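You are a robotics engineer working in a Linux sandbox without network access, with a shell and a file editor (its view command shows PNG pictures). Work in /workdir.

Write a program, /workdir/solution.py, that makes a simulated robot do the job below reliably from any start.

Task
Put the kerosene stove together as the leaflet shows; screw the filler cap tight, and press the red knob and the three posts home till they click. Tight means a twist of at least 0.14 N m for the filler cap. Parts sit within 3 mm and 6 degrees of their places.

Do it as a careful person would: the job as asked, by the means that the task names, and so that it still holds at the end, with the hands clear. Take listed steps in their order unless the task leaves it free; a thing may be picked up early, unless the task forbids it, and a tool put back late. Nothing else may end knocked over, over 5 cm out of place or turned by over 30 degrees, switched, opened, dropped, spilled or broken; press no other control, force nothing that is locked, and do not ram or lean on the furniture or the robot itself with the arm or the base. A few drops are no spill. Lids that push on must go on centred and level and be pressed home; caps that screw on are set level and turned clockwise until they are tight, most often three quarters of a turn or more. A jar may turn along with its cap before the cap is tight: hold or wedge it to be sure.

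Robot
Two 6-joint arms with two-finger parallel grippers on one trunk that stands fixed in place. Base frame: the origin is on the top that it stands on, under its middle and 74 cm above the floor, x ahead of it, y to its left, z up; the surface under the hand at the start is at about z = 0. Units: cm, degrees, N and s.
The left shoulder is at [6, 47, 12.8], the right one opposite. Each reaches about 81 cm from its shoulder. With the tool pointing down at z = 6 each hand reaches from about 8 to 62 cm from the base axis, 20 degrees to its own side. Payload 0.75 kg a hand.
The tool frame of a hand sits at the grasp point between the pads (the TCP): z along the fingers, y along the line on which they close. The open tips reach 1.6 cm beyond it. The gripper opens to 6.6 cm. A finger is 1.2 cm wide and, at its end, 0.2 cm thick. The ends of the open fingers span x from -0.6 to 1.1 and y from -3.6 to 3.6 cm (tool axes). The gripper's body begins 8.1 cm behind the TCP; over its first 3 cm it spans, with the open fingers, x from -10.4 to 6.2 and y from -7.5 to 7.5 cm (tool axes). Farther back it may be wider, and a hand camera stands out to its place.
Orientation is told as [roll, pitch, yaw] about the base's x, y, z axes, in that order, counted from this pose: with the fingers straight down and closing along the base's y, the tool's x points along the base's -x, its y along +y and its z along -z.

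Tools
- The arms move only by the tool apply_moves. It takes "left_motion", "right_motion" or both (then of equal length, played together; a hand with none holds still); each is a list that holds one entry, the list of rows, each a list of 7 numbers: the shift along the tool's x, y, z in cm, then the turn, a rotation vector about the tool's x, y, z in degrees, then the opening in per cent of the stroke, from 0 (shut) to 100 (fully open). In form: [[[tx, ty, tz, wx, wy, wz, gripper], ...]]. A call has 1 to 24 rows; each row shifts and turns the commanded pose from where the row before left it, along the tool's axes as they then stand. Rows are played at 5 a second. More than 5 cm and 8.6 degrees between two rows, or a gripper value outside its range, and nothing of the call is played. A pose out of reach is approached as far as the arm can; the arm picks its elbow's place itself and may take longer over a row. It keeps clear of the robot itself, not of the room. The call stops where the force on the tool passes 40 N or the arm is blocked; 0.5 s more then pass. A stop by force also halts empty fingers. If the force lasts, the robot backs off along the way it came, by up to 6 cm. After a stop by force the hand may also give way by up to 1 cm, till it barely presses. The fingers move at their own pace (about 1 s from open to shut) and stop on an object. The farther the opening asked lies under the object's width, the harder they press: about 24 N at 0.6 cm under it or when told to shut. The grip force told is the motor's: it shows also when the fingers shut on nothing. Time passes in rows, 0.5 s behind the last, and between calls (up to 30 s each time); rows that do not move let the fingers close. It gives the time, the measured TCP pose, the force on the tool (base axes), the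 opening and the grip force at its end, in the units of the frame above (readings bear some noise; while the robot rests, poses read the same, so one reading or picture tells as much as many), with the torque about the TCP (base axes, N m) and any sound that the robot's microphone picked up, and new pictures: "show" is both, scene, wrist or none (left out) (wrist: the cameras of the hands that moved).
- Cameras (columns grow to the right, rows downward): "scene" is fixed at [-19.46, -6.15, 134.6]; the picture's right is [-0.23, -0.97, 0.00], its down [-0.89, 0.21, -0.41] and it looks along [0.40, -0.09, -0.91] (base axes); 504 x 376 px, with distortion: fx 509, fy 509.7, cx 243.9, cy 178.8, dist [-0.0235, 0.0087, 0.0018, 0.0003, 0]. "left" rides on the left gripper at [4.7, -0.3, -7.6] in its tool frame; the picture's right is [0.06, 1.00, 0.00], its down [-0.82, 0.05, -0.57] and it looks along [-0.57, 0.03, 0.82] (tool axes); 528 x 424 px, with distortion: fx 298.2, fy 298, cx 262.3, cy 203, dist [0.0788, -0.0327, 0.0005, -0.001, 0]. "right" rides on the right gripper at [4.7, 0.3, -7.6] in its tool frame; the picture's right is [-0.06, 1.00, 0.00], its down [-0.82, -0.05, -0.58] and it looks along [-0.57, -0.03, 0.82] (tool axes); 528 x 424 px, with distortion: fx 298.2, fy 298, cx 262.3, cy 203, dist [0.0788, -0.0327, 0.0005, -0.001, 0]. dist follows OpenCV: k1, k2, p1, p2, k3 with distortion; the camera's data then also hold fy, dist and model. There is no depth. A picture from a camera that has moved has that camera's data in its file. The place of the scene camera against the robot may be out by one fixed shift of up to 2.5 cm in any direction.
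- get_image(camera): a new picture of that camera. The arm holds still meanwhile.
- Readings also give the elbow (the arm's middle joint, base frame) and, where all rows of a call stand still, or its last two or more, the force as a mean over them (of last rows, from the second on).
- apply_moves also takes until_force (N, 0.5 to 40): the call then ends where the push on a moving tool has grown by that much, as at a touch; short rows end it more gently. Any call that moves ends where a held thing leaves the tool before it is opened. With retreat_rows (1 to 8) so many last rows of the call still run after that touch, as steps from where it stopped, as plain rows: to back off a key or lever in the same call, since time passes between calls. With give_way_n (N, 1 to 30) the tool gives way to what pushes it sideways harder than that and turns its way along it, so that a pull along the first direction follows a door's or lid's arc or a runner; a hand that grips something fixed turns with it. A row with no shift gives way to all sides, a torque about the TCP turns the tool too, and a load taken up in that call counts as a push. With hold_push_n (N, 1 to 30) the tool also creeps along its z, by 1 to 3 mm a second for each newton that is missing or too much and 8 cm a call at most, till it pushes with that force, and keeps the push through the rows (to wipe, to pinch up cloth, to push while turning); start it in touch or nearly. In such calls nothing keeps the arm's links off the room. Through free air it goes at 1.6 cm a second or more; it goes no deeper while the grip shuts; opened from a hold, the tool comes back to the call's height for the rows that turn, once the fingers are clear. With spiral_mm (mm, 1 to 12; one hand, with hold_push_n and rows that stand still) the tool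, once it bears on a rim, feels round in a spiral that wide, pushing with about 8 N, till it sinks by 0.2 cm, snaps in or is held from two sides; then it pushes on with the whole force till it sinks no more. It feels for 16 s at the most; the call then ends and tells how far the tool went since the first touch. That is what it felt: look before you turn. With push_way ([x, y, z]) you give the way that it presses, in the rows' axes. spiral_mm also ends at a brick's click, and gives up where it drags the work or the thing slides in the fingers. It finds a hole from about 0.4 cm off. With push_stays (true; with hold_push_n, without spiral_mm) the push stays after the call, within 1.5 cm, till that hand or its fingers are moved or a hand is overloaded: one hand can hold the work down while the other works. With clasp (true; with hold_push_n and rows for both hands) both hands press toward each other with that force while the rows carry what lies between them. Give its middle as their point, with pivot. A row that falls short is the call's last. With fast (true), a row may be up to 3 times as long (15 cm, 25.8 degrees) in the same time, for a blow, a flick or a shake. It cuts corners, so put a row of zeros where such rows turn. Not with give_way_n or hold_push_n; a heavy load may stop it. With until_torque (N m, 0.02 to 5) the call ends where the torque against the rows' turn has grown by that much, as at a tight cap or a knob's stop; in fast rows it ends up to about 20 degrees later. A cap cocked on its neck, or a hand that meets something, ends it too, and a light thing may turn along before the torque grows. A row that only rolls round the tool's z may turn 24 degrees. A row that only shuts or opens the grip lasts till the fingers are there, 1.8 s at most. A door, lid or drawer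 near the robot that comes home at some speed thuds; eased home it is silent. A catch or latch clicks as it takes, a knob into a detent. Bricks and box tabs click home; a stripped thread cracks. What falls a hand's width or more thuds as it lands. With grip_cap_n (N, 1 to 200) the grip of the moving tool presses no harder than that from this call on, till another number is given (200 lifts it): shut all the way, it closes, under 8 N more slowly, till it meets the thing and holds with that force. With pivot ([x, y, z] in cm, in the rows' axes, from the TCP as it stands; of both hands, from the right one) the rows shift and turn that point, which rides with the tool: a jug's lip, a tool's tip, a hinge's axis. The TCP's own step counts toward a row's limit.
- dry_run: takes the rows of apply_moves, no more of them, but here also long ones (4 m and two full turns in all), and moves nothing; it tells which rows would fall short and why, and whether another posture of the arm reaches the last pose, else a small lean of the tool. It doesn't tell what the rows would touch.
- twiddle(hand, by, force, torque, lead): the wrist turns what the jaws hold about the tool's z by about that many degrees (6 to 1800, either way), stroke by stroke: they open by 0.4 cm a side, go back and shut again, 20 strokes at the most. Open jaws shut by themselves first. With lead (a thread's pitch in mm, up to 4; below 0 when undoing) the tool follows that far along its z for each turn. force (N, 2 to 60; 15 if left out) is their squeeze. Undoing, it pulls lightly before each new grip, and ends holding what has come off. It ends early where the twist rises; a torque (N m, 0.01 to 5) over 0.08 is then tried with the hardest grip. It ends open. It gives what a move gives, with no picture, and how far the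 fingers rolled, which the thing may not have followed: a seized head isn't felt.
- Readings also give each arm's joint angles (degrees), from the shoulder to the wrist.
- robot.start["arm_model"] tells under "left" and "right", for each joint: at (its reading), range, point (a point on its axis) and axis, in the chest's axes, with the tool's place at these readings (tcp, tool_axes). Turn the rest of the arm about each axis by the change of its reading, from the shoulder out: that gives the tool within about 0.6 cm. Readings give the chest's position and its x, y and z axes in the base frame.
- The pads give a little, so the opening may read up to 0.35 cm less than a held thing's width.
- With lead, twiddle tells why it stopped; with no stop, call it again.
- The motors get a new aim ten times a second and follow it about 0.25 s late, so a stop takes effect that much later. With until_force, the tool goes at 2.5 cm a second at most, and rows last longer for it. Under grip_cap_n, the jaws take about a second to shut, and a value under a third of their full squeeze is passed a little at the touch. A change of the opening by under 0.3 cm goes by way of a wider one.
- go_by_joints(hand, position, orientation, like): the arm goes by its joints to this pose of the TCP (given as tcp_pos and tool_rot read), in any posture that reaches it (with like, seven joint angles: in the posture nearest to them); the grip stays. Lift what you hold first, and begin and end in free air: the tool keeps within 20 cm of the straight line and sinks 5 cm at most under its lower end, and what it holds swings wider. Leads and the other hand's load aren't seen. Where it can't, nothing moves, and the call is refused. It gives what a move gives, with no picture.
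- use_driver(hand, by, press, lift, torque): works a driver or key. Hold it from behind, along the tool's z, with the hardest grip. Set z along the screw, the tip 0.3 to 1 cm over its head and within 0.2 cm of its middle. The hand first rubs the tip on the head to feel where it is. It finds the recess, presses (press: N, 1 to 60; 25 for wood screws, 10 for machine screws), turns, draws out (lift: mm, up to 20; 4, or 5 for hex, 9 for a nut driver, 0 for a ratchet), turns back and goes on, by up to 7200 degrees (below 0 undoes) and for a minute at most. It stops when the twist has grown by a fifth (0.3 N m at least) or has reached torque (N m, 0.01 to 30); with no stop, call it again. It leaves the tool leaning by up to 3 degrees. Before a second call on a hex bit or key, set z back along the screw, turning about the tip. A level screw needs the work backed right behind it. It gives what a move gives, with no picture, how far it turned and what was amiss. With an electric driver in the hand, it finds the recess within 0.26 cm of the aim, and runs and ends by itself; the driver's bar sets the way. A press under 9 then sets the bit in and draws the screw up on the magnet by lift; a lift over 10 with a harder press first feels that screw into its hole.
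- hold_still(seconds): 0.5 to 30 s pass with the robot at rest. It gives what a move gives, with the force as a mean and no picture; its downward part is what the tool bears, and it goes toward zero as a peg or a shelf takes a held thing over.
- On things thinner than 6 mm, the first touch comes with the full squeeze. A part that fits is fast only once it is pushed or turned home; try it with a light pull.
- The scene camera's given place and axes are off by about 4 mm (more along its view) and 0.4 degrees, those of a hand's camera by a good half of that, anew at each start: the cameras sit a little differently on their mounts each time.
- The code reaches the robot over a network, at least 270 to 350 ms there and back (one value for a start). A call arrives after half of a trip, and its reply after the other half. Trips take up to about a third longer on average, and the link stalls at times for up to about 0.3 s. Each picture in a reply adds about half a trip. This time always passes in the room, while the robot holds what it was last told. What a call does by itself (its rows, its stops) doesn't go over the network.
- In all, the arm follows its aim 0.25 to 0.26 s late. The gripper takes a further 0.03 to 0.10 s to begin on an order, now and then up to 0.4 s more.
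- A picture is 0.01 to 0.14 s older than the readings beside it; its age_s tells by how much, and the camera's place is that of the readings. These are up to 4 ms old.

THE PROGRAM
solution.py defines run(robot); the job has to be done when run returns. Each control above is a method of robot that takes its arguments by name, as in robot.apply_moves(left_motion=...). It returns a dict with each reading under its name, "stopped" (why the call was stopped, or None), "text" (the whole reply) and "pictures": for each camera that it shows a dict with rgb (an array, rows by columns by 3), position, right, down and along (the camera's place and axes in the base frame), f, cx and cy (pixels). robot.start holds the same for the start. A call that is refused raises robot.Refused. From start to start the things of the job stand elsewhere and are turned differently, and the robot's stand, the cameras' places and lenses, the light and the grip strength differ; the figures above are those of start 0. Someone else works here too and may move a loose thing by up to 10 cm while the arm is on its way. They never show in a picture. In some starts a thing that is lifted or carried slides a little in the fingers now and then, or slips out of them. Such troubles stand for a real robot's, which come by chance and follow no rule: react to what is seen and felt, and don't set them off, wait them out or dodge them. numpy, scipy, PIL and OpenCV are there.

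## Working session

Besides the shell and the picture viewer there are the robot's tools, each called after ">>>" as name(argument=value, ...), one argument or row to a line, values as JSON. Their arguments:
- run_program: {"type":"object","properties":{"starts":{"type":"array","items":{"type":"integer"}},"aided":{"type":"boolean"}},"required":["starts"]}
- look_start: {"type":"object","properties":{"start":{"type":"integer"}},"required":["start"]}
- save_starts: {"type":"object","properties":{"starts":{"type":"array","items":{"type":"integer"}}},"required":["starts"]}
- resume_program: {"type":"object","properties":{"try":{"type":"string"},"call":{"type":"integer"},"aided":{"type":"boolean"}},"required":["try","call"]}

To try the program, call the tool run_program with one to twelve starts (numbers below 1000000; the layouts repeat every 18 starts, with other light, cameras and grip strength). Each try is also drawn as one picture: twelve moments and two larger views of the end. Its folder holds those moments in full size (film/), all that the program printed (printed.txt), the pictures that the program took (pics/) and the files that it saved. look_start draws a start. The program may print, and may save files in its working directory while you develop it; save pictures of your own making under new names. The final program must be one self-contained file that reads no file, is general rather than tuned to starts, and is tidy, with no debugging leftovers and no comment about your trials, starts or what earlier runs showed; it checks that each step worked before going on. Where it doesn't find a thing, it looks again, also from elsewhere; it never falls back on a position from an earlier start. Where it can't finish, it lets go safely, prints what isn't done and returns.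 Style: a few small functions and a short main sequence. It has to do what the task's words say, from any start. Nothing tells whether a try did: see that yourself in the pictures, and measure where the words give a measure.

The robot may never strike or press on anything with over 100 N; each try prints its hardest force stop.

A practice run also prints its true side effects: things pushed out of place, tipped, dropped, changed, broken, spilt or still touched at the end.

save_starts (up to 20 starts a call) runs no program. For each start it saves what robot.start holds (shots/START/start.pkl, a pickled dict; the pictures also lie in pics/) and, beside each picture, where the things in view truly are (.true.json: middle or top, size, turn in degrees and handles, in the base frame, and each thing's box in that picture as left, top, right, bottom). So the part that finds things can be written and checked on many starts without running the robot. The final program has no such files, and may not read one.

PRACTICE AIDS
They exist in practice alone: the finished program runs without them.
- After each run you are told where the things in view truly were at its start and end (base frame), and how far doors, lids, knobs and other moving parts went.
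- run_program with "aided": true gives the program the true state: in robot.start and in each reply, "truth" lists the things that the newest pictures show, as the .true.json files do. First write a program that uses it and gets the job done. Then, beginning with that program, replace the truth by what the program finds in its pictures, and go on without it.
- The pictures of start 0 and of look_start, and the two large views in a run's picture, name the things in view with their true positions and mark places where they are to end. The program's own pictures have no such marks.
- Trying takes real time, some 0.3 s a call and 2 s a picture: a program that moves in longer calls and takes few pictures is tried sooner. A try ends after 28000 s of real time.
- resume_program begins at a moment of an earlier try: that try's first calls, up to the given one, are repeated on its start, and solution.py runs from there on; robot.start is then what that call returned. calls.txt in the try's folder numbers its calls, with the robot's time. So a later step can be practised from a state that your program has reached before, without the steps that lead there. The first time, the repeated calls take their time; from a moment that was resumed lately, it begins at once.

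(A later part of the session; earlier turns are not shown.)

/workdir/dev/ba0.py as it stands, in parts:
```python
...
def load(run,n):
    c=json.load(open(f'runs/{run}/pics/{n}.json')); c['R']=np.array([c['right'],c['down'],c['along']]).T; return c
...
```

>>> run_program(
  starts=[104,105,106,107,108,109,110,111,112,113,114,115],
)

```text
start 104: the program ran to its end; ended at 1837 s after 922 calls; force stops 0; side effects: none; picture: runs/030_start104/film.png
truly, at the start (base frame, cm): stove tank middle [33.0, -18.0, 4.3], turned -90.0 degrees; wick tube middle [24.8, 12.5, 3.1], turned 89.0 degrees; wick tube middle [24.7, 7.5, 3.1], turned 89.0 degrees; wick tube middle [24.6, 2.5, 3.1], turned 89.0 degrees; wick tube middle [29.2, 7.4, 3.1], turned 89.0 degrees; wick tube middle [29.1, 2.4, 3.1], turned 89.0 degrees; burner plate middle [46.6, 0.7, 1.0], turned -98.0 degrees; narrow sleeve middle [41.8, 12.9, 3.6], turned 56.0 degrees; wide sleeve middle [47.1, -58.2, 3.6], turned 91.0 degrees; heat shield middle [21.8, -55.3, 3.0], turned 109.0 degrees; flame spreader middle [48.7, -22.4, 1.2], turned 93.0 degrees; pot ring middle [39.5, -40.0, 1.2], turned -90.0 degrees; steel post middle [34.3, 10.8, 7.2], turned 89.0 degrees; steel post middle [34.2, 4.8, 7.2], turned 89.0 degrees; steel post middle [34.1, -1.2, 7.2], turned 89.0 degrees; filler cap middle [20.5, -34.1, 0.9], turned 73.0 degrees
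truly, at the end (base frame, cm): stove tank middle [33.1, -17.9, 4.3], turned -91.0 degrees; burner plate middle [33.2, -18.0, 9.6], turned -151.0 degrees; narrow sleeve middle [33.1, -18.0, 12.5], turned 112.0 degrees; wide sleeve middle [33.2, -18.1, 12.5], turned 0.0 degrees; heat shield middle [33.3, -18.0, 11.9], turned -146.0 degrees; flame spreader middle [33.0, -18.0, 16.6], turned 111.0 degrees; pot ring middle [39.5, -40.0, 1.2], turned -90.0 degrees; steel post middle [34.2, 10.5, 7.2], turned 90.0 degrees; steel post middle [34.1, 4.5, 7.2], turned 90.0 degrees; steel post middle [26.5, -54.1, 6.7], turned 15.0 degrees; filler cap middle [29.2, -11.0, 6.2], turned -49.0 degrees; wick knob middle [29.0, -24.7, 6.4], turned 126.0 degrees; cinnamon cup middle [40.7, 47.5, 2.0], turned 90.0 degrees; coriander cup middle [32.3, 47.2, 2.0], turned 90.0 degrees; cardamom cup middle [32.7, 39.2, 2.0], turned 90.0 degrees; cup lid middle [41.0, 39.3, 0.6], turned 90.0 degrees
Stopped: the post has caught on a rim. Not fitted: post, post, post, ring.

start 105: the program ran to its end; ended at 1260 s after 621 calls; force stops 0; side effects: none; picture: runs/030_start105/film.png
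truly, at the start (base frame, cm): stove tank middle [33.0, -18.0, 4.3], turned -90.0 degrees; wick tube middle [23.1, 13.9, 3.1], turned 73.0 degrees; wick tube middle [21.6, 9.1, 3.1], turned 73.0 degrees; wick tube middle [20.1, 4.3, 3.1], turned 73.0 degrees; wick tube middle [18.6, -0.4, 3.1], turned 73.0 degrees; wick tube middle [25.9, 7.8, 3.1], turned 73.0 degrees; wick tube middle [24.4, 3.0, 3.1], turned 73.0 degrees; burner plate middle [43.8, 1.4, 1.0], turned -90.0 degrees; narrow sleeve middle [41.2, 12.5, 3.6], turned 93.0 degrees; wide sleeve middle [55.7, -49.4, 3.6], turned 72.0 degrees; heat shield middle [27.9, -57.9, 3.0], turned 94.0 degrees; flame spreader middle [50.5, -20.8, 1.2], turned 106.0 degrees; pot ring middle [37.8, -39.5, 1.2], turned -90.0 degrees; steel post middle [31.7, 9.6, 7.2], turned 73.0 degrees; steel post middle [29.9, 3.9, 7.2], turned 73.0 degrees; steel post middle [28.2, -1.8, 7.2], turned 73.0 degrees
truly, at the end (base frame, cm): stove tank middle [33.0, -18.0, 4.3], turned -90.0 degrees; wick tube middle [33.0, -14.6, 7.6], turned -60.0 degrees; burner plate middle [32.9, -18.1, 9.6], turned -151.0 degrees; narrow sleeve middle [33.0, -18.0, 12.5], turned -176.0 degrees; wide sleeve middle [33.0, -18.0, 12.5], turned -168.0 degrees; heat shield middle [33.0, -18.1, 11.9], turned 156.0 degrees; flame spreader middle [33.0, -18.0, 16.6], turned 77.0 degrees; pot ring middle [33.0, -18.0, 18.4], turned 30.0 degrees; steel post middle [24.9, -18.0, 11.7], turned 16.0 degrees; steel post middle [37.0, -11.0, 11.7], turned 46.0 degrees; wick knob middle [29.0, -24.8, 6.4], turned 105.0 degrees; cinnamon cup middle [40.7, 47.5, 2.0], turned 90.0 degrees; coriander cup middle [32.3, 47.2, 2.0], turned 90.0 degrees; cardamom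 cup middle [32.7, 39.2, 2.0], turned 90.0 degrees; cup lid middle [41.0, 39.3, 0.6], turned 90.0 degrees; chilli cup middle [24.0, 48.0, 2.0], turned 90.0 degrees

start 106: the program ran to its end; ended at 1542 s after 755 calls; force stops 0; side effects: none; picture: runs/030_start106/film.png
truly, at the start (base frame, cm): stove tank middle [33.0, -18.0, 4.3], turned -90.0 degrees; wick tube middle [21.7, 14.7, 3.1], turned 56.0 degrees; wick tube middle [18.9, 10.5, 3.1], turned 56.0 degrees; wick tube middle [16.1, 6.4, 3.1], turned 56.0 degrees; wick tube middle [13.3, 2.3, 3.1], turned 56.0 degrees; wick tube middle [22.6, 8.0, 3.1], turned 56.0 degrees; wick tube middle [19.8, 3.9, 3.1], turned 56.0 degrees; burner plate middle [47.6, 0.6, 1.0], turned -94.0 degrees; narrow sleeve middle [37.0, 16.3, 3.6], turned 77.0 degrees; wide sleeve middle [53.7, -56.9, 3.6], turned 82.0 degrees; heat shield middle [21.1, -57.9, 3.0], turned 88.0 degrees; flame spreader middle [49.3, -14.1, 1.2], turned 103.0 degrees; pot ring middle [39.5, -40.0, 1.2], turned -90.0 degrees; steel post middle [28.7, 8.1, 7.2], turned 56.0 degrees; steel post middle [25.3, 3.1, 7.2], turned 56.0 degrees; steel post middle [22.0, -1.9, 7.2], turned 56.0 degrees
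truly, at the end (base frame, cm): stove tank middle [32.7, -15.3, 4.3], turned -100.0 degrees; burner plate middle [32.7, -15.4, 9.6], turned -100.0 degrees; narrow sleeve middle [32.6, -15.3, 12.5], turned 84.0 degrees; wide sleeve middle [32.7, -15.3, 12.5], turned -65.0 degrees; heat shield middle [32.8, -15.3, 11.9], turned 170.0 degrees; flame spreader middle [32.7, -15.3, 16.6], turned 47.0 degrees; pot ring middle [32.7, -15.2, 18.4], turned 20.0 degrees; steel post middle [24.7, -13.9, 11.7], turned -10.0 degrees; steel post middle [35.4, -22.9, 11.7], turned 21.0 degrees; steel post middle [37.9, -9.1, 11.7], turned 5.0 degrees; filler cap middle [30.0, -7.9, 6.2], turned 159.0 degrees; wick knob middle [27.6, -21.3, 6.4], turned 117.0 degrees; cinnamon cup middle [40.7, 47.5, 2.0], turned 90.0 degrees; coriander cup middle [32.3, 47.2, 2.0], turned 90.0 degrees; cardamom cup middle [32.7, 39.2, 2.0], turned 90.0 degrees; cup lid middle [41.0, 39.3, 0.6], turned 90.0 degrees

start 107: the program ran to its end; ended at 1314 s after 624 calls; force stops 0; side effects: none; picture: runs/030_start107/film.png
truly, at the start (base frame, cm): stove tank middle [32.7, -18.5, 4.3], turned -88.0 degrees; wick tube middle [12.6, 4.6, 3.1], turned 126.0 degrees; wick tube middle [15.6, 0.6, 3.1], turned 126.0 degrees; wick tube middle [18.5, -3.5, 3.1], turned 126.0 degrees; wick tube middle [16.3, 7.3, 3.1], turned 126.0 degrees; wick tube middle [19.2, 3.2, 3.1], turned 126.0 degrees; burner plate middle [44.7, 0.6, 1.0], turned -85.0 degrees; narrow sleeve middle [39.0, 12.3, 3.6], turned 96.0 degrees; wide sleeve middle [43.5, -57.5, 3.6], turned 67.0 degrees; heat shield middle [22.3, -57.9, 3.0], turned 90.0 degrees; flame spreader middle [48.6, -25.4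, 1.2], turned 94.0 degrees; pot ring middle [39.5, -40.0, 1.2], turned -90.0 degrees; steel post middle [18.2, 13.0, 7.2], turned 126.0 degrees; steel post middle [21.8, 8.2, 7.2], turned 126.0 degrees; steel post middle [25.3, 3.4, 7.2], turned 126.0 degrees; filler cap middle [18.5, -31.9, 0.9], turned 60.0 degrees
truly, at the end (base frame, cm): stove tank middle [32.6, -17.1, 4.3], turned -93.0 degrees; wick tube middle [35.7, -15.6, 7.6], turned 43.0 degrees; burner plate middle [32.7, -17.1, 9.6], turned -93.0 degrees; narrow sleeve middle [32.7, -17.1, 12.5], turned 77.0 degrees; wide sleeve middle [32.6, -17.1, 12.5], turned -12.0 degrees; heat shield middle [32.7, -17.2, 11.9], turned 178.0 degrees; flame spreader middle [32.6, -17.1, 16.6], turned 122.0 degrees; pot ring middle [32.5, -17.1, 18.4], turned 27.0 degrees; steel post middle [24.5, -16.7, 11.7], turned 43.0 degrees; steel post middle [36.4, -24.3, 11.7], turned 162.0 degrees; filler cap middle [29.0, -10.1, 6.2], turned 115.0 degrees; cinnamon cup middle [40.7, 47.5, 2.0], turned 90.0 degrees; coriander cup middle [32.3, 47.2, 2.0], turned 90.0 degrees; cardamom cup middle [32.7, 39.2, 2.0], turned 90.0 degrees; cup lid middle [41.0, 39.3, 0.6], turned 90.0 degrees; chilli cup middle [24.0, 48.0, 2.0], turned 90.0 degrees

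start 108: the program ran to its end; ended at 1404 s after 699 calls; force stops 0; side effects: none; picture: runs/030_start108/film.png
truly, at the start (base frame, cm): stove tank middle [33.0, -18.0, 4.3], turned -90.0 degrees; wick tube middle [22.1, 17.0, 3.1], turned 70.0 degrees; wick tube middle [20.4, 12.3, 3.1], turned 70.0 degrees; wick tube middle [18.7, 7.6, 3.1], turned 70.0 degrees; wick tube middle [17.0, 2.9, 3.1], turned 70.0 degrees; wick tube middle [24.6, 10.8, 3.1], turned 70.0 degrees; wick tube middle [22.9, 6.1, 3.1], turned 70.0 degrees; burner plate middle [48.1, 1.1, 1.0], turned -87.0 degrees; narrow sleeve middle [45.3, 14.3, 3.6], turned 121.0 degrees; wide sleeve middle [40.2, -58.4, 3.6], turned 91.0 degrees; heat shield middle [25.8, -55.5, 3.0], turned 92.0 degrees; flame spreader middle [51.9, -18.4, 1.2], turned 93.0 degrees; pot ring middle [42.7, -40.0, 1.2], turned -84.0 degrees; steel post middle [30.5, 12.4, 7.2], turned 70.0 degrees; steel post middle [28.5, 6.7, 7.2], turned 70.0 degrees; steel post middle [26.5, 1.1, 7.2], turned 70.0 degrees
truly, at the end (base frame, cm): stove tank middle [33.0, -18.0, 4.3], turned -90.0 degrees; burner plate middle [32.9, -18.1, 9.6], turned -91.0 degrees; narrow sleeve middle [33.0, -18.0, 12.5], turned 63.0 degrees; wide sleeve middle [33.0, -18.0, 12.5], turned -88.0 degrees; heat shield middle [33.0, -18.0, 11.9], turned 171.0 degrees; flame spreader middle [32.9, -18.0, 16.6], turned 60.0 degrees; pot ring middle [32.9, -17.9, 18.4], turned 30.0 degrees; steel post middle [24.9, -18.0, 11.7], turned -7.0 degrees; steel post middle [37.0, -25.0, 11.7], turned 119.0 degrees; filler cap middle [29.1, -11.2, 6.2], turned 67.0 degrees; wick knob middle [29.0, -24.8, 6.4], turned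 123.0 degrees; cinnamon cup middle [40.7, 47.5, 2.0], turned 90.0 degrees; coriander cup middle [32.3, 47.2, 2.0], turned 90.0 degrees; cardamom cup middle [32.7, 39.2, 2.0], turned 90.0 degrees; cup lid middle [41.0, 39.3, 0.6], turned 90.0 degrees; chilli cup middle [24.0, 48.0, 2.0], turned 90.0 degrees

start 109: the program ran to its end; ended at 1281 s after 630 calls; force stops 0; side effects: none; picture: runs/030_start109/film.png
truly, at the start (base frame, cm): stove tank middle [33.0, -28.0, 4.3], turned -90.0 degrees; burner plate middle [42.6, -9.1, 1.0], turned -95.0 degrees; narrow sleeve middle [49.7, 3.8, 3.6], turned 99.0 degrees; wide sleeve middle [49.2, -68.4, 3.6], turned 75.0 degrees; heat shield middle [20.3, -63.5, 3.0], turned 96.0 degrees; flame spreader middle [48.6, -32.9, 1.2], turned 118.0 degrees; pot ring middle [37.4, -49.6, 1.2], turned -88.0 degrees; steel post middle [25.0, 4.1, 7.2], turned 115.0 degrees; steel post middle [27.5, -1.4, 7.2], turned 115.0 degrees; steel post middle [30.0, -6.8, 7.2], turned 115.0 degrees; filler cap middle [14.4, -34.4, 0.9], turned 94.0 degrees; wick knob middle [19.6, -43.7, 1.0], turned 89.0 degrees; cinnamon cup middle [40.7, 37.5, 2.0], turned 90.0 degrees; coriander cup middle [32.3, 37.2, 2.0], turned 90.0 degrees; round spice box middle [33.5, 54.0, 1.8], turned -90.0 degrees; chilli cup middle [24.0, 38.0, 2.0], turned 90.0 degrees
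truly, at the end (base frame, cm): stove tank middle [33.0, -28.0, 4.3], turned -90.0 degrees; wick tube middle [33.0, -24.6, 7.6], turned -44.0 degrees; wick tube middle [35.9, -26.3, 7.6], turned 31.0 degrees; burner plate middle [33.0, -28.0, 9.6], turned -150.0 degrees; narrow sleeve middle [32.9, -28.0, 12.5], turned -7.0 degrees; wide sleeve middle [33.0, -27.9, 12.5], turned 106.0 degrees; heat shield middle [33.0, -28.0, 11.9], turned -172.0 degrees; flame spreader middle [32.9, -28.0, 16.6], turned 58.0 degrees; pot ring middle [33.0, -27.9, 18.4], turned -89.0 degrees; steel post middle [24.9, -28.1, 11.7], turned 45.0 degrees; steel post middle [37.1, -35.0, 11.7], turned 165.0 degrees; steel post middle [37.0, -21.0, 11.7], turned -43.0 degrees; filler cap middle [29.0, -21.2, 6.2], turned 64.0 degrees; cinnamon cup middle [40.7, 37.5, 2.0], turned 90.0 degrees; coriander cup middle [32.3, 37.2, 2.0], turned 90.0 degrees; round spice box middle [33.5, 54.0, 1.8], turned -90.0 degrees

start 110: the program ran to its end; ended at 1338 s after 688 calls; force stops 0; side effects: none; picture: runs/030_start110/film.png
truly, at the start (base frame, cm): stove tank middle [32.2, -23.6, 4.3], turned -89.0 degrees; burner plate middle [40.1, -3.9, 1.0], turned -91.0 degrees; narrow sleeve middle [35.1, 7.4, 3.6], turned 88.0 degrees; wide sleeve middle [53.5, -62.9, 3.6], turned 108.0 degrees; heat shield middle [20.8, -59.2, 3.0], turned 93.0 degrees; flame spreader middle [47.4, -20.0, 1.2], turned 95.0 degrees; pot ring middle [39.5, -45.0, 1.2], turned -90.0 degrees; steel post middle [25.9, 2.4, 7.2], turned 60.0 degrees; steel post middle [22.9, -2.8, 7.2], turned 60.0 degrees; steel post middle [19.8, -8.0, 7.2], turned 60.0 degrees; filler cap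 middle [16.1, -34.8, 0.9], turned 66.0 degrees; wick knob middle [24.4, -44.3, 1.0], turned 57.0 degrees; cinnamon cup middle [40.7, 42.5, 2.0], turned 90.0 degrees; coriander cup middle [32.3, 42.2, 2.0], turned 90.0 degrees; cup lid middle [41.0, 34.3, 0.6], turned 90.0 degrees; cardamom cup middle [32.7, 34.2, 2.0], turned 90.0 degrees
truly, at the end (base frame, cm): stove tank middle [32.1, -23.7, 4.3], turned -88.0 degrees; wick tube middle [34.9, -21.9, 7.6], turned 16.0 degrees; burner plate middle [32.0, -23.7, 9.6], turned -146.0 degrees; narrow sleeve middle [32.0, -23.7, 12.5], turned 76.0 degrees; wide sleeve middle [32.1, -23.7, 12.5], turned 108.0 degrees; heat shield middle [32.1, -23.6, 11.9], turned -159.0 degrees; flame spreader middle [31.9, -23.7, 16.6], turned 36.0 degrees; pot ring middle [31.9, -23.7, 18.4], turned 32.0 degrees; steel post middle [24.0, -24.0, 11.7], turned -12.0 degrees; steel post middle [36.4, -30.5, 11.7], turned 108.0 degrees; filler cap middle [27.8, -17.0, 6.2], turned 39.0 degrees; cinnamon cup middle [40.7, 42.5, 2.0], turned 90.0 degrees; coriander cup middle [32.3, 42.2, 2.0], turned 90.0 degrees; cardamom cup middle [32.7, 34.2, 2.0], turned 90.0 degrees; cup lid middle [41.0, 34.3, 0.6], turned 90.0 degrees; round spice box middle [33.5, 59.0, 1.8], turned -90.0 degrees

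start 111: the program ran to its end; ended at 1269 s after 651 calls; force stops 0; side effects: none; picture: runs/030_start111/film.png
truly, at the start (base frame, cm): stove tank middle [33.0, -18.0, 4.3], turned -90.0 degrees; wick tube middle [24.5, 12.1, 3.1], turned 85.0 degrees; wick tube middle [24.0, 7.1, 3.1], turned 85.0 degrees; wick tube middle [23.6, 2.1, 3.1], turned 85.0 degrees; wick tube middle [23.1, -2.8, 3.1], turned 85.0 degrees; wick tube middle [28.5, 6.7, 3.1], turned 85.0 degrees; wick tube middle [28.0, 1.7, 3.1], turned 85.0 degrees; burner plate middle [45.2, 0.9, 1.0], turned -89.0 degrees; narrow sleeve middle [43.5, 14.3, 3.6], turned 92.0 degrees; wide sleeve middle [42.3, -55.4, 3.6], turned 93.0 degrees; heat shield middle [21.7, -56.7, 3.0], turned 88.0 degrees; flame spreader middle [48.4, -14.1, 1.2], turned 107.0 degrees; pot ring middle [41.5, -39.3, 1.2], turned -91.0 degrees; steel post middle [33.8, 9.7, 7.2], turned 85.0 degrees; steel post middle [33.2, 3.8, 7.2], turned 85.0 degrees; steel post middle [32.7, -2.2, 7.2], turned 85.0 degrees
truly, at the end (base frame, cm): stove tank middle [32.7, -18.5, 4.3], turned -88.0 degrees; wick tube middle [32.6, -15.0, 7.6], turned -57.0 degrees; wick tube middle [35.5, -16.7, 7.6], turned 48.0 degrees; wick tube middle [32.9, -21.9, 7.6], turned -146.0 degrees; wick tube middle [29.6, -16.9, 7.6], turned 93.0 degrees; burner plate middle [32.7, -18.5, 9.6], turned -147.0 degrees; narrow sleeve middle [32.7, -18.5, 12.5], turned 79.0 degrees; wide sleeve middle [32.7, -18.4, 12.5], turned 141.0 degrees; heat shield middle [32.7, -18.5, 11.9], turned 179.0 degrees; flame spreader middle [32.7, -18.5, 16.6], turned 93.0 degrees; pot ring middle [32.7, -18.4, 18.4], turned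 33.0 degrees; steel post middle [24.6, -18.8, 11.7], turned 18.0 degrees; steel post middle [37.0, -25.3, 11.7], turned 153.0 degrees; steel post middle [36.4, -11.3, 11.7], turned 79.0 degrees; filler cap middle [28.4, -11.8, 6.2], turned -22.0 degrees; wick knob middle [29.0, -25.5, 6.4], turned 119.0 degrees

start 112: the program ran to its end; ended at 1278 s after 635 calls; force stops 0; side effects: none; picture: runs/030_start112/film.png
truly, at the start (base frame, cm): stove tank middle [33.0, -18.0, 4.3], turned -90.0 degrees; wick tube middle [17.4, 14.3, 3.1], turned 65.0 degrees; wick tube middle [15.3, 9.8, 3.1], turned 65.0 degrees; wick tube middle [13.1, 5.3, 3.1], turned 65.0 degrees; wick tube middle [11.0, 0.7, 3.1], turned 65.0 degrees; wick tube middle [19.3, 7.9, 3.1], turned 65.0 degrees; wick tube middle [17.2, 3.3, 3.1], turned 65.0 degrees; burner plate middle [39.6, 0.9, 1.0], turned -89.0 degrees; narrow sleeve middle [39.7, 13.3, 3.6], turned 83.0 degrees; wide sleeve middle [43.5, -58.7, 3.6], turned 79.0 degrees; heat shield middle [27.3, -56.7, 3.0], turned 99.0 degrees; flame spreader middle [48.4, -22.3, 1.2], turned 82.0 degrees; pot ring middle [38.7, -39.4, 1.2], turned -90.0 degrees; steel post middle [25.3, 8.9, 7.2], turned 65.0 degrees; steel post middle [22.8, 3.5, 7.2], turned 65.0 degrees; steel post middle [20.2, -1.9, 7.2], turned 65.0 degrees
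truly, at the end (base frame, cm): stove tank middle [33.0, -17.9, 4.3], turned -90.0 degrees; burner plate middle [33.1, -18.0, 9.6], turned -90.0 degrees; narrow sleeve middle [33.0, -18.0, 12.5], turned 66.0 degrees; wide sleeve middle [33.0, -18.1, 12.5], turned 4.0 degrees; heat shield middle [33.1, -17.9, 11.9], turned 176.0 degrees; flame spreader middle [33.0, -18.0, 16.6], turned 37.0 degrees; pot ring middle [33.0, -18.0, 18.4], turned 30.0 degrees; steel post middle [24.9, -17.9, 11.7], turned 0.0 degrees; steel post middle [37.0, -25.0, 11.7], turned 45.0 degrees; steel post middle [37.1, -10.9, 11.7], turned 12.0 degrees; wick knob middle [29.0, -24.8, 6.4], turned 110.0 degrees; cinnamon cup middle [40.7, 47.5, 2.0], turned 90.0 degrees; coriander cup middle [32.3, 47.2, 2.0], turned 90.0 degrees; cardamom cup middle [32.7, 39.2, 2.0], turned 90.0 degrees; cup lid middle [41.0, 39.3, 0.6], turned 90.0 degrees; chilli cup middle [24.0, 48.0, 2.0], turned 90.0 degrees

start 113: the program ran to its end; ended at 1349 s after 674 calls; force stops 0; side effects: none; picture: runs/030_start113/film.png
truly, at the start (base frame, cm): stove tank middle [31.5, -18.6, 4.3], turned -88.0 degrees; wick tube middle [19.2, 16.5, 3.1], turned 72.0 degrees; wick tube middle [17.7, 11.7, 3.1], turned 72.0 degrees; wick tube middle [16.1, 7.0, 3.1], turned 72.0 degrees; wick tube middle [14.5, 2.2, 3.1], turned 72.0 degrees; wick tube middle [21.9, 10.3, 3.1], turned 72.0 degrees; wick tube middle [20.4, 5.6, 3.1], turned 72.0 degrees; burner plate middle [43.9, 1.3, 1.0], turned -93.0 degrees; narrow sleeve middle [44.7, 15.9, 3.6], turned 78.0 degrees; wide sleeve middle [40.0, -57.9, 3.6], turned 104.0 degrees; heat shield middle [21.9, -56.8, 3.0], turned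 101.0 degrees; flame spreader middle [49.3, -20.5, 1.2], turned 113.0 degrees; pot ring middle [42.3, -40.8, 1.2], turned -90.0 degrees; steel post middle [27.8, 12.0, 7.2], turned 72.0 degrees; steel post middle [25.9, 6.3, 7.2], turned 72.0 degrees; steel post middle [24.0, 0.7, 7.2], turned 72.0 degrees
truly, at the end (base frame, cm): stove tank middle [31.5, -18.6, 4.3], turned -88.0 degrees; burner plate middle [31.4, -18.5, 9.6], turned -88.0 degrees; narrow sleeve middle [31.4, -18.6, 12.5], turned 109.0 degrees; wide sleeve middle [31.5, -18.5, 12.5], turned 119.0 degrees; heat shield middle [31.5, -18.6, 11.9], turned -153.0 degrees; flame spreader middle [31.4, -18.7, 16.6], turned 84.0 degrees; pot ring middle [31.4, -18.7, 18.4], turned 32.0 degrees; steel post middle [23.4, -18.9, 11.7], turned 18.0 degrees; steel post middle [35.8, -25.5, 11.7], turned 130.0 degrees; filler cap middle [27.3, -11.9, 6.2], turned 13.0 degrees; cinnamon cup middle [40.7, 47.5, 2.0], turned 90.0 degrees; coriander cup middle [32.3, 47.2, 2.0], turned 90.0 degrees; cardamom cup middle [32.7, 39.2, 2.0], turned 90.0 degrees; cup lid middle [41.0, 39.3, 0.6], turned 90.0 degrees; chilli cup middle [24.0, 48.0, 2.0], turned 90.0 degrees; pepper cup middle [24.5, 39.5, 2.0], turned 90.0 degrees

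start 114: the program ran to its end; ended at 2268 s after 1271 calls; force stops 0; side effects: stove outer on the floor; picture: runs/030_start114/film.png
truly, at the start (base frame, cm): stove tank middle [33.0, -28.0, 4.3], turned -90.0 degrees; burner plate middle [42.1, -9.7, 1.0], turned -83.0 degrees; narrow sleeve middle [34.9, 6.4, 3.6], turned 82.0 degrees; wide sleeve middle [36.7, -67.1, 3.6], turned 83.0 degrees; heat shield middle [20.6, -63.9, 3.0], turned 90.0 degrees; flame spreader middle [48.7, -25.9, 1.2], turned 88.0 degrees; pot ring middle [40.9, -49.7, 1.2], turned -91.0 degrees; steel post middle [26.7, -0.2, 7.2], turned 93.0 degrees; steel post middle [27.1, -6.2, 7.2], turned 93.0 degrees; steel post middle [27.4, -12.1, 7.2], turned 93.0 degrees; filler cap middle [14.6, -35.6, 0.9], turned 62.0 degrees; wick knob middle [23.4, -51.6, 1.0], turned 110.0 degrees; cinnamon cup middle [40.7, 37.5, 2.0], turned 90.0 degrees; coriander cup middle [32.3, 37.2, 2.0], turned 90.0 degrees; round spice box middle [33.5, 54.0, 1.8], turned -90.0 degrees; chilli cup middle [24.0, 38.0, 2.0], turned 90.0 degrees
truly, at the end (base frame, cm): stove tank middle [33.0, -28.0, 4.3], turned -90.0 degrees; wick tube middle [35.9, -29.7, 7.6], turned 165.0 degrees; wick tube middle [35.9, -26.2, 7.6], turned 45.0 degrees; burner plate middle [33.0, -28.0, 9.6], turned -90.0 degrees; narrow sleeve middle [34.9, 6.4, 3.6], turned 82.0 degrees; heat shield middle [32.9, -28.0, 11.9], turned 166.0 degrees; flame spreader middle [48.7, -25.9, 1.2], turned 88.0 degrees; pot ring middle [40.9, -49.7, 1.2], turned -91.0 degrees; steel post middle [26.7, -0.3, 7.2], turned 93.0 degrees; steel post middle [27.1, -6.3, 7.2], turned 93.0 degrees; steel post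 middle [27.4, -12.3, 7.2], turned 93.0 degrees; filler cap middle [29.1, -21.1, 6.2], turned 17.0 degrees; wick knob middle [29.0, -34.8, 6.4], turned -70.0 degrees; cinnamon cup middle [40.7, 37.5, 2.0], turned 90.0 degrees; coriander cup middle [32.3, 37.2, 2.0], turned 90.0 degrees; round spice box middle [33.5, 54.0, 1.8], turned -90.0 degrees
Stopped: the wide sleeve is not where it was. Not fitted: wide sleeve, narrow sleeve, spreader, post, post, post, ring.

start 115: the program ran to its end; ended at 1376 s after 664 calls; force stops 1, the hardest at 47 N; side effects: none; picture: runs/030_start115/film.png
truly, at the start (base frame, cm): stove tank middle [34.1, -18.3, 4.3], turned -91.0 degrees; wick tube middle [18.7, 15.2, 3.1], turned 68.0 degrees; wick tube middle [16.8, 10.6, 3.1], turned 68.0 degrees; wick tube middle [15.0, 5.9, 3.1], turned 68.0 degrees; wick tube middle [13.1, 1.3, 3.1], turned 68.0 degrees; wick tube middle [21.0, 8.9, 3.1], turned 68.0 degrees; wick tube middle [19.1, 4.3, 3.1], turned 68.0 degrees; burner plate middle [42.8, 0.9, 1.0], turned -97.0 degrees; narrow sleeve middle [40.6, 16.7, 3.6], turned 107.0 degrees; wide sleeve middle [38.1, -57.5, 3.6], turned 68.0 degrees; heat shield middle [22.2, -54.9, 3.0], turned 68.0 degrees; flame spreader middle [49.4, -22.5, 1.2], turned 101.0 degrees; pot ring middle [39.5, -40.0, 1.2], turned -90.0 degrees; steel post middle [26.9, 10.3, 7.2], turned 68.0 degrees; steel post middle [24.7, 4.7, 7.2], turned 68.0 degrees; steel post middle [22.5, -0.8, 7.2], turned 68.0 degrees
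truly, at the end (base frame, cm): stove tank middle [34.0, -18.4, 4.3], turned -90.0 degrees; wick tube middle [36.9, -20.1, 7.6], turned 161.0 degrees; wick tube middle [36.9, -16.7, 7.6], turned 14.0 degrees; burner plate middle [33.9, -18.4, 9.6], turned -150.0 degrees; narrow sleeve middle [44.5, 20.6, 2.4], turned 144.0 degrees; wide sleeve middle [34.0, -18.4, 12.5], turned 113.0 degrees; heat shield middle [34.0, -18.4, 11.9], turned 174.0 degrees; flame spreader middle [49.4, -22.5, 1.2], turned 101.0 degrees; pot ring middle [39.5, -40.0, 1.2], turned -90.0 degrees; steel post middle [19.0, 15.7, 7.1], turned 99.0 degrees; steel post middle [17.3, 9.7, 7.1], turned 103.0 degrees; steel post middle [17.5, 3.2, 7.1], turned 80.0 degrees; filler cap middle [30.0, -11.6, 6.2], turned 74.0 degrees; wick knob middle [30.0, -25.2, 6.4], turned 62.0 degrees; cinnamon cup middle [40.7, 47.5, 2.0], turned 90.0 degrees; coriander cup middle [32.3, 47.2, 2.0], turned 90.0 degrees
Stopped: the narrow sleeve lies where the fingers cannot take it. Not fitted: narrow sleeve, spreader, post, post, post, ring.
```

```bash
cd /workdir; for s in 104 105 106 107 108 109 110 111 112 113 114 115; do echo == $s; grep -E "TROUBLE|Trace|Error|leant|examined" runs/030_start$s/log.txt | cut -c1-120 | head -18; done
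```

```text
== 104
[181 389] TROUBLE the tube has caught on a rim
[502 1029] TROUBLE the stove is not where it was
[581 1171] TROUBLE the post has caught on a rim
[596 1198] TROUBLE the post has caught on a rim
[605 1217] TROUBLE the post has caught on a rim
[626 1252] TROUBLE the post has not clicked
[641 1278] TROUBLE the post has caught on a rim
[652 1299] TROUBLE the post has caught on a rim
[662 1318] TROUBLE the post has caught on a rim
[678 1348] TROUBLE the post is not where it was
[748 1476] examined [33.92 11.01  0.  ] False None
[758 1502] examined [  8.69 -29.54   0.6 ] True (array([  8.87, -29.07,   0.6 ]), 90)
[792 1590] TROUBLE the stove is not where it was
[834 1665] TROUBLE the post has caught on a rim
[849 1692] TROUBLE the post has caught on a rim
[882 1762] TROUBLE the post has caught on a rim
[892 1782] TROUBLE the post has caught on a rim
[904 1805] TROUBLE the post has caught on a rim
== 105
== 106
[162 356] TROUBLE the arm was stopped
[175 384] TROUBLE the cap is not between the fingers
[191 415] TROUBLE the arm was stopped
[204 439] TROUBLE the cap is not between the fingers
[491 1024] TROUBLE the narrow sleeve has left the fingers
[532 1085] examined [36.61 16.13  0.05] False None
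[532 1085] examined [37.5 14.   0. ] False None
[532 1085] examined [31.74 26.98  2.39] True None
[532 1085] examined [32.84 30.9   2.39] True None
[532 1085] examined [39. 16.  0.] False None
[532 1085] examined [32. 28.  0.] False None
[532 1085] examined [36.75 16.27  0.05] False None
[644 1332] TROUBLE the post has caught on a rim
[653 1349] TROUBLE the post has caught on a rim
[666 1372] TROUBLE the post has caught on a rim
[681 1397] TROUBLE the post has caught on a rim
== 107
[169 372] TROUBLE the arm was stopped
[570 1209] TROUBLE the post has caught on a rim
== 108
[184 396] TROUBLE the tube has caught on a rim
[405 824] TROUBLE the fingers missed the wide sleeve
[411 839] TROUBLE the wide sleeve is not where it was
[590 1194] TROUBLE the post has caught on a rim
== 109
[285 591] TROUBLE the tube has caught on a rim
== 110
[283 577] TROUBLE the tube has caught on a rim
[297 597] TROUBLE the tube has caught on a rim
[341 676] TROUBLE the tube has caught on a rim
[351 691] TROUBLE the tube has caught on a rim
[392 761] TROUBLE the plate has not gone home
[612 1188] TROUBLE the post has caught on a rim
[623 1208] TROUBLE the post has caught on a rim
== 111
[211 434] TROUBLE the tube has caught on a rim
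[301 598] TROUBLE the tube has caught on a rim
[594 1167] TROUBLE the post has caught on a rim
== 112
[537 1087] TROUBLE the post has caught on a rim
[546 1106] TROUBLE the post has caught on a rim
[555 1124] TROUBLE the post has caught on a rim
== 113
[300 626] TROUBLE the tube has caught on a rim
[312 644] TROUBLE the tube has caught on a rim
[401 814] TROUBLE the wide sleeve has left the fingers
[412 840] TROUBLE the wide sleeve has left the fingers
[633 1276] TROUBLE the ring has left the fingers
== 114
[209 432] TROUBLE the tube has caught on a rim
[275 554] TROUBLE the tube has caught on a rim
[426 837] TROUBLE the wide sleeve has left the fingers
[432 854] TROUBLE the wide sleeve is not where it was
[501 968] TROUBLE the wide sleeve is not where it was
[570 1084] TROUBLE the wide sleeve is not where it was
[639 1201] TROUBLE the wide sleeve is not where it was
[708 1318] TROUBLE the wide sleeve is not where it was
[777 1434] TROUBLE the wide sleeve is not where it was
[846 1548] TROUBLE the wide sleeve is not where it was
[915 1662] TROUBLE the wide sleeve is not where it was
[984 1777] TROUBLE the wide sleeve is not where it was
[1053 1895] TROUBLE the wide sleeve is not where it was
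[1123 2017] TROUBLE the wide sleeve is not where it was
[1192 2132] TROUBLE the wide sleeve is not where it was
[1262 2250] TROUBLE the wide sleeve is not where it was
== 115
[78 166] TROUBLE the knob has caught on a rim
[90 184] TROUBLE the knob has caught on a rim
[222 472] TROUBLE the tube has caught on a rim
[237 494] TROUBLE the tube has caught on a rim
[252 516] TROUBLE the tube has caught on a rim
[492 1002] TROUBLE the narrow sleeve has left the fingers
[560 1108] examined [31.43 30.52  0.  ] False None
[560 1108] examined [31.65 26.66  2.39] True None
[560 1108] examined [31.74 29.48  2.39] True None
[560 1108] examined [31.74 31.98  2.39] True None
[562 1128] examined [40.11 18.44  2.39] True None
[562 1128] examined [31.  28.5  0. ] False None
[565 1128] examined [40.44 16.68  0.05] False None
[570 1148] TROUBLE the narrow sleeve is not where it was
[640 1265] examined [31.44 30.56  0.  ] False None
[640 1265] examined [31.24 25.98  2.39] True None
[640 1265] examined [32.95 29.43  2.39] True None
[640 1265] examined [31.74 31.98  2.39] True None
```

```bash
cd /workdir && sec(){ awk -F'[][ ]' -v a=$2 -v b=$3 '$2>=a && $2<=b' runs/030_start$1/log.txt | grep -vE "view [0-9]+ survey|\] survey|    fit" | cut -c1-${4:-210}; }; sec 115 478 493; echo ...; sec 115 560 720 | grep -v "   play" | head -60
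```

```text
[479 970]    play 23 miss [-0.11 -0.24 -0.25 -0.27  0.5  -0.01] cm [0.05 0.12 0.22] w 6.61 F [0.1, -0.8, 1.3]
[480 971] view 104 cal 0.61
[480 971] adjust [ 0.01 -0.33 -0.23  4.21 -0.65 -0.15 -0.2   0.36  0.2   0.18 -0.22  0.27] [19.4   5.52] -21.95 rms 0.59
[482 975]    play 9 miss [-0.17  0.03 -0.2  -0.01  0.2  -0.62] cm [0.11 0.04 0.08] w 6.61 F [-2.5, 1.9, -1.0]
[483 976] view 105 cal 0.60
[483 976] adjust [ 0.   -0.32 -0.25  4.24 -0.63 -0.09 -0.17  0.33  0.21  0.15 -0.27  0.16] [19.39  5.53] -21.79 rms 0.58
[483 976] place [38.  0.  0.] 0.38
[483 976] grasp narrow sleeve cost 0.38 lean 16.0 heading -45.0 [40.25 16.9   0.  ]
[485 988]    play 15 miss [-0.05  0.01  0.06 -0.07 -0.35 -0.  ] cm [ 0.11 -0.02 -0.01] w 6.61 F [-2.7, 2.4, -0.6]
[486 989] found 0.5 194 [ 0.28 -0.03  0.05  0.   -0.02 -0.  ]
[486 989] view 106 pre narrow sleeve 0.50
[487 992]    play 2 miss [ 0.15 -0.06  0.27  0.    0.24  0.2 ] cm [-0.24  0.06 -0.13] w 6.61 F [0.7, 0.9, 1.5]
[488 995]    play 3 miss [ 0.04  0.11 -0.12  0.07  0.28  0.23] cm [-0.06 -0.01 -0.05] w 6.61 F [1.0, -0.1, 0.7]
[488 995] at grip [ 0.04 -0.05  0.04  0.08  0.26 -0.25]
[489 997] closed 4.68 23.4 off [ 0.11 -0.02  0.11  0.07  0.36 -0.25]
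[490 999]    play 4 miss [ 0.08  0.43  0.04  0.08  0.23 -0.11] cm [-0.14  0.01 -0.39] w 4.68 F [0.9, -0.4, -2.6]
[492 1002]   >> apply_moves stopped in row 7 (left hand): the held thing left the tool; the commanded pose is now the measured one
[492 1002] TROUBLE the narrow sleeve has left the fingers
[493 1004]    play 1 miss [-0.25  0.1   0.07  0.   -0.26 -0.15] cm [ 0.1  -0.15 -0.09] w 6.58 F [3.9, -0.5, 2.9]
...
[560 1108] examined [31.43 30.52  0.  ] False None
[560 1108] examined [31.65 26.66  2.39] True None
[560 1108] examined [31.74 29.48  2.39] True None
[560 1108] examined [31.74 31.98  2.39] True None
[562 1128] examined [40.11 18.44  2.39] True None
[562 1128] examined [31.  28.5  0. ] False None
[563 1128]   >> dry_run right hand would fall short: row 8, 9, 10, 11, 12, 14, 15, 16, 17, 18, 19 (row 8: the arm is stretched; short by 0.8 cm and 1.0 degrees; no clear posture reaches the last pose from here)
[564 1128]   >> dry_run right hand would fall short: row 14, 15, 16, 17, 18, 19, 20, 21 (row 14: the arm would meet the robot's body; short by 2.3 cm and 2.0 degrees; no clear posture reaches the last pose from
[565 1128]   >> dry_run right hand would fall short: row 15, 16, 17, 18, 19, 20, 21, 22, 23 (row 15: the arm would meet the robot's body; short by 1.4 cm and 1.0 degrees; no clear posture reaches the last pose 
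[565 1128] examined [40.44 16.68  0.05] False None
[567 1135] place [38.  0.  0.] 0.38
[567 1135] grasp narrow sleeve cost 0.38 lean 16.0 heading -45.0 [40.44 16.68  0.05]
[570 1148] found 0.17 174 [-0.68 -0.72  0.    0.    0.   -0.  ]
[570 1148] view 127 pre narrow sleeve 0.17
[570 1148] TROUBLE the narrow sleeve is not where it was
[571 1150]   >> apply_moves stops so far: 1, the hardest at 47 N | stopped in row 5 (right hand): the force on the tool passed its limit at 47 N (the readings are from after the stop); the commanded pose is now
[572 1152]   >> apply_moves stops so far: 1, the hardest at 47 N
[573 1154]   >> apply_moves stops so far: 1, the hardest at 47 N
[574 1156]   >> apply_moves stops so far: 1, the hardest at 47 N
[575 1158]   >> apply_moves stops so far: 1, the hardest at 47 N
[576 1160]   >> apply_moves stops so far: 1, the hardest at 47 N
[578 1165]   >> apply_moves stops so far: 1, the hardest at 47 N
[579 1166]   >> go_by_joints stops so far: 1, the hardest at 47 N
[581 1172]   >> apply_moves stops so far: 1, the hardest at 47 N
[582 1173]   >> apply_moves stops so far: 1, the hardest at 47 N
[583 1174]   >> apply_moves stops so far: 1, the hardest at 47 N
[585 1178]   >> apply_moves stops so far: 1, the hardest at 47 N
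[586 1178]   >> apply_moves stops so far: 1, the hardest at 47 N
[588 1182]   >> apply_moves stops so far: 1, the hardest at 47 N
[589 1183]   >> apply_moves stops so far: 1, the hardest at 47 N
[591 1186]   >> apply_moves stops so far: 1, the hardest at 47 N
[592 1187]   >> apply_moves stops so far: 1, the hardest at 47 N
[594 1190]   >> apply_moves stops so far: 1, the hardest at 47 N
[595 1191]   >> apply_moves stops so far: 1, the hardest at 47 N
[597 1194]   >> apply_moves stops so far: 1, the hardest at 47 N
[598 1196]   >> apply_moves stops so far: 1, the hardest at 47 N
[600 1198]   >> apply_moves stops so far: 1, the hardest at 47 N
[601 1199]   >> apply_moves stops so far: 1, the hardest at 47 N
[603 1202]   >> apply_moves stops so far: 1, the hardest at 47 N
[604 1203]   >> apply_moves stops so far: 1, the hardest at 47 N
[606 1206]   >> apply_moves stops so far: 1, the hardest at 47 N
[607 1208]   >> apply_moves stops so far: 1, the hardest at 47 N
[609 1211]   >> apply_moves stops so far: 1, the hardest at 47 N
[610 1212]   >> apply_moves stops so far: 1, the hardest at 47 N
[612 1223]   >> apply_moves stops so far: 1, the hardest at 47 N
[613 1224]   >> apply_moves stops so far: 1, the hardest at 47 N
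[615 1227]   >> apply_moves stops so far: 1, the hardest at 47 N
[616 1228]   >> apply_moves stops so far: 1, the hardest at 47 N
[618 1232]   >> apply_moves stops so far: 1, the hardest at 47 N
[619 1233]   >> apply_moves stops so far: 1, the hardest at 47 N
[621 1236]   >> apply_moves stops so far: 1, the hardest at 47 N
[622 1237]   >> apply_moves stops so far: 1, the hardest at 47 N
[624 1240]   >> apply_moves stops so far: 1, the hardest at 47 N
[625 1241]   >> apply_moves stops so far: 1, the hardest at 47 N
[627 1244]   >> apply_moves stops so far: 1, the hardest at 47 N
[628 1246]   >> apply_moves stops so far: 1, the hardest at 47 N
[630 1250]   >> apply_moves stops so far: 1, the hardest at 47 N
[631 1252]   >> apply_moves stops so far: 1, the hardest at 47 N
[633 1255]   >> apply_moves stops so far: 1, the hardest at 47 N
[634 1256]   >> apply_moves stops so far: 1, the hardest at 47 N
```

View /workdir/runs/030_start115/film.png

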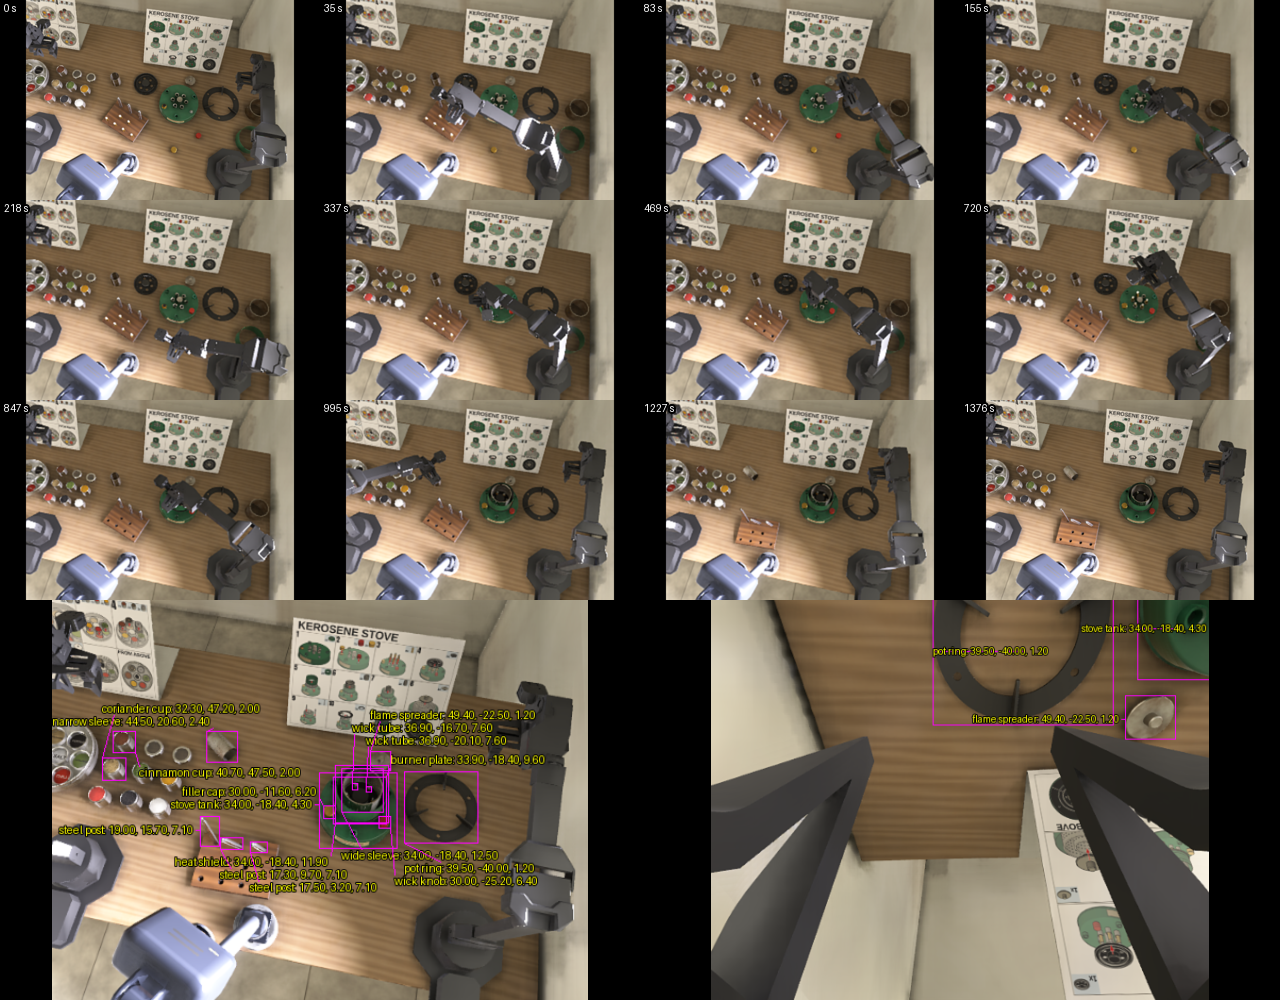

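```bash
cd /workdir && cat > dev/calls.py <<'E'
import pickle,sys,numpy as np
np.set_printoptions(precision=1, suppress=True, linewidth=220)
L=pickle.load(open(f'runs/{sys.argv[1]}/log.pkl','rb'))
for e in L:
    if int(sys.argv[2])<=e.get('call',-1)<=int(sys.argv[3]) and 'r' in e and e['name']!='dry_run':
        r=e['r']; k=[k for k in e['kw'] if k.endswith('_motion')]; side=k[0][:-7] if k else e['kw'].get('hand')
        print(e['call'],r['clock'],e['name'][:5],side,len(e['kw'][k[0]][0]) if k else '',np.array(r[side+'_joint angles'])[[0,1,3,4,5,6]],np.array(r[side+'_tcp_pos']),r[side+'_force'],r[side+'_width'],r.get('heard') or '',(r['stopped'] or '')[:90])
E
python3 dev/calls.py 030_start115 556 580; awk -F'[][ ]' '$2>=560 && $2<=580' runs/030_start115/log.txt | grep "   play" | cut -c1-170;  awk -F'[][ ]' '$2>=640' runs/030_start115/log.txt | grep -E "examined|TROUBLE|survey [a-z]" | cut -c1-170 | head -30
```

```text
556 1102.4 apply right 8 [ 30.   23.   51.8  -0.4 103.   -0.1] [ 46.7 -23.6  26. ] [2.6, 1.5, 2.1] 6.58  
557 1103.6 apply right 1 [ 30.   23.   51.8  -0.4 103.   -0.1] [ 46.7 -23.6  26. ] [2.5, 0.9, 2.2] 6.58  
559 1107.1 apply right 9 [  0.2  22.9  52.3   0.1 103.7   0.2] [ 52.5 -46.8  25.8] [-1.4, 0.4, -0.6] 6.58  
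560 1108.1 apply right 1 [  0.2  22.9  52.3   0.1 103.6   0.2] [ 52.5 -46.8  25.8] [-1.5, -1.1, 0.1] 6.58  
562 1128.3 apply right 21 [62.4 62.4 14.1 -0.6 77.8  1.5] [37.3 12.5 10.5] [-1.1, -2.5, 0.2] 6.58  
567 1134.6 apply right 10 [62.6 25.7 87.8 -1.3 42.   2.6] [31.2  1.   7.1] [2.7, 3.9, -0.5] 6.58  
569 1146.7 apply left 16 [42.2 11.2 95.5 -3.5 58.6 -3.3] [40.4 17.2 13.2] [0.1, 0.4, 1.4] 6.58  
570 1147.9 apply left 1 [42.3 11.3 95.5 -3.7 58.8 -3.3] [40.4 17.3 13.1] [0.3, 1.3, 1.1] 6.58  
571 1150.5 apply right 16 [74.  27.7 87.3 -8.7 25.4  7.6] [23.5  9.5  8.6] [0.8, 4.2, 3.6] 6.58  stopped in row 5 (right hand): the force on the tool passed its limit at 47 N (the reading
572 1152.3 apply right 5 [73.1 23.6 83.6 -7.1 33.   5.2] [24.5  9.  13.7] [0.6, -0.2, -1.5] 6.58  
573 1154.4 apply right 6 [72.2 23.  83.6 -6.5 34.   4.2] [25.2  8.4 14.1] [0.0, 1.8, -2.7] 6.58  
574 1156.5 apply left 6 [42.3 11.3 95.4 -3.9 59.2 -3.1] [40.3 17.3 13.1] [-1.3, 1.0, -1.0] 6.58  
575 1158.4 apply left 5 [42.4  9.6 89.2 -3.8 66.9 -3. ] [40.4 17.3 17.5] [-0.1, 1.2, -1.9] 6.58  
576 1160.5 apply left 6 [42.3  9.6 89.1 -3.8 67.2 -3. ] [40.4 17.3 17.6] [-1.6, 1.3, -1.9] 6.58  
578 1164.6 apply left 13 [ -0.3  -3.7  83.1   0.4 100.1   0.2] [39.7 47.  28.7] [-1.8, 0.5, -2.5] 6.58  
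579 1165.7 go_by right  [71.9 22.8 83.4 -6.2 34.3  3.6] [25.4  8.4 14.5] [-0.5, -1.3, -0.8] 6.58  
[567 1135]    play 9 miss [ 62.63  28.7    4.8   -1.28 -57.94   2.57] cm [ -8.77  47.96 -21.2 ] w 6.58 F [2.7, 3.9, -0.5]
[569 1147]    play 15 miss [ 0.14  0.15  0.   -0.09 -0.41  0.08] cm [ 0.05 -0.16 -0.08] w 6.58 F [0.1, 0.4, 1.4]
[572 1152]    play 4 miss [-1.   -1.19 -0.19  0.24  1.13 -0.83] cm [ 0.91 -0.53  1.11] w 6.58 F [0.6, -0.2, -1.5]
[573 1154]    play 1 miss [-0.84 -0.61 -0.07  0.39  1.12 -0.9 ] cm [ 0.7  -0.54  0.42] w 6.58 F [0.0, 1.8, -2.7]
[574 1156]    play 1 miss [ 0.03  0.05 -0.19 -0.17  0.45  0.18] cm [-0.02  0.06  0.04] w 6.58 F [-1.3, 1.0, -1.0]
[575 1158]    play 4 miss [ 0.02 -0.1  -0.57  0.16  0.49 -0.06] cm [ 0.01 -0.09  0.38] w 6.58 F [-0.1, 1.2, -1.9]
[576 1160]    play 1 miss [-0.02  0.   -0.19 -0.02  0.3   0.07] cm [-0.    0.03  0.09] w 6.58 F [-1.6, 1.3, -1.9]
[578 1165]    play 12 miss [-0.3  -0.78  0.06  0.4   0.05  0.22] cm [-0.25  0.04  0.43] w 6.58 F [-1.8, 0.5, -2.5]
[640 1265] survey tank (array([ 33.59, -18.4 ]), 0)
[640 1265] survey ring (array([ 39.06, -39.96]), 0)
[640 1265] survey rack None
[640 1265] survey spreader (array([ 48.98, -22.46]), 4)
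[640 1265] survey narrow sleeve (array([31.44, 30.56]), 0)
[640 1265] examined [31.44 30.56  0.  ] False None
[640 1265] examined [31.24 25.98  2.39] True None
[640 1265] examined [32.95 29.43  2.39] True None
[640 1265] examined [31.74 31.98  2.39] True None
[643 1290] examined [40.11 18.44  2.39] True (array([46.27, 23.8 ,  2.42]), 90)
[643 1290] TROUBLE the narrow sleeve lies where the fingers cannot take it
[644 1298] TROUBLE the narrow sleeve lies where the fingers cannot take it
[645 1303] TROUBLE the narrow sleeve lies where the fingers cannot take it
[646 1309] TROUBLE the narrow sleeve lies where the fingers cannot take it
[647 1315] TROUBLE the narrow sleeve lies where the fingers cannot take it
[648 1320] TROUBLE the narrow sleeve lies where the fingers cannot take it
[649 1325] TROUBLE the narrow sleeve lies where the fingers cannot take it
[650 1331] TROUBLE the narrow sleeve lies where the fingers cannot take it
[651 1336] TROUBLE the narrow sleeve lies where the fingers cannot take it
[652 1341] TROUBLE the narrow sleeve lies where the fingers cannot take it
[653 1347] TROUBLE the narrow sleeve lies where the fingers cannot take it
[656 1356] TROUBLE the narrow sleeve lies where the fingers cannot take it
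```

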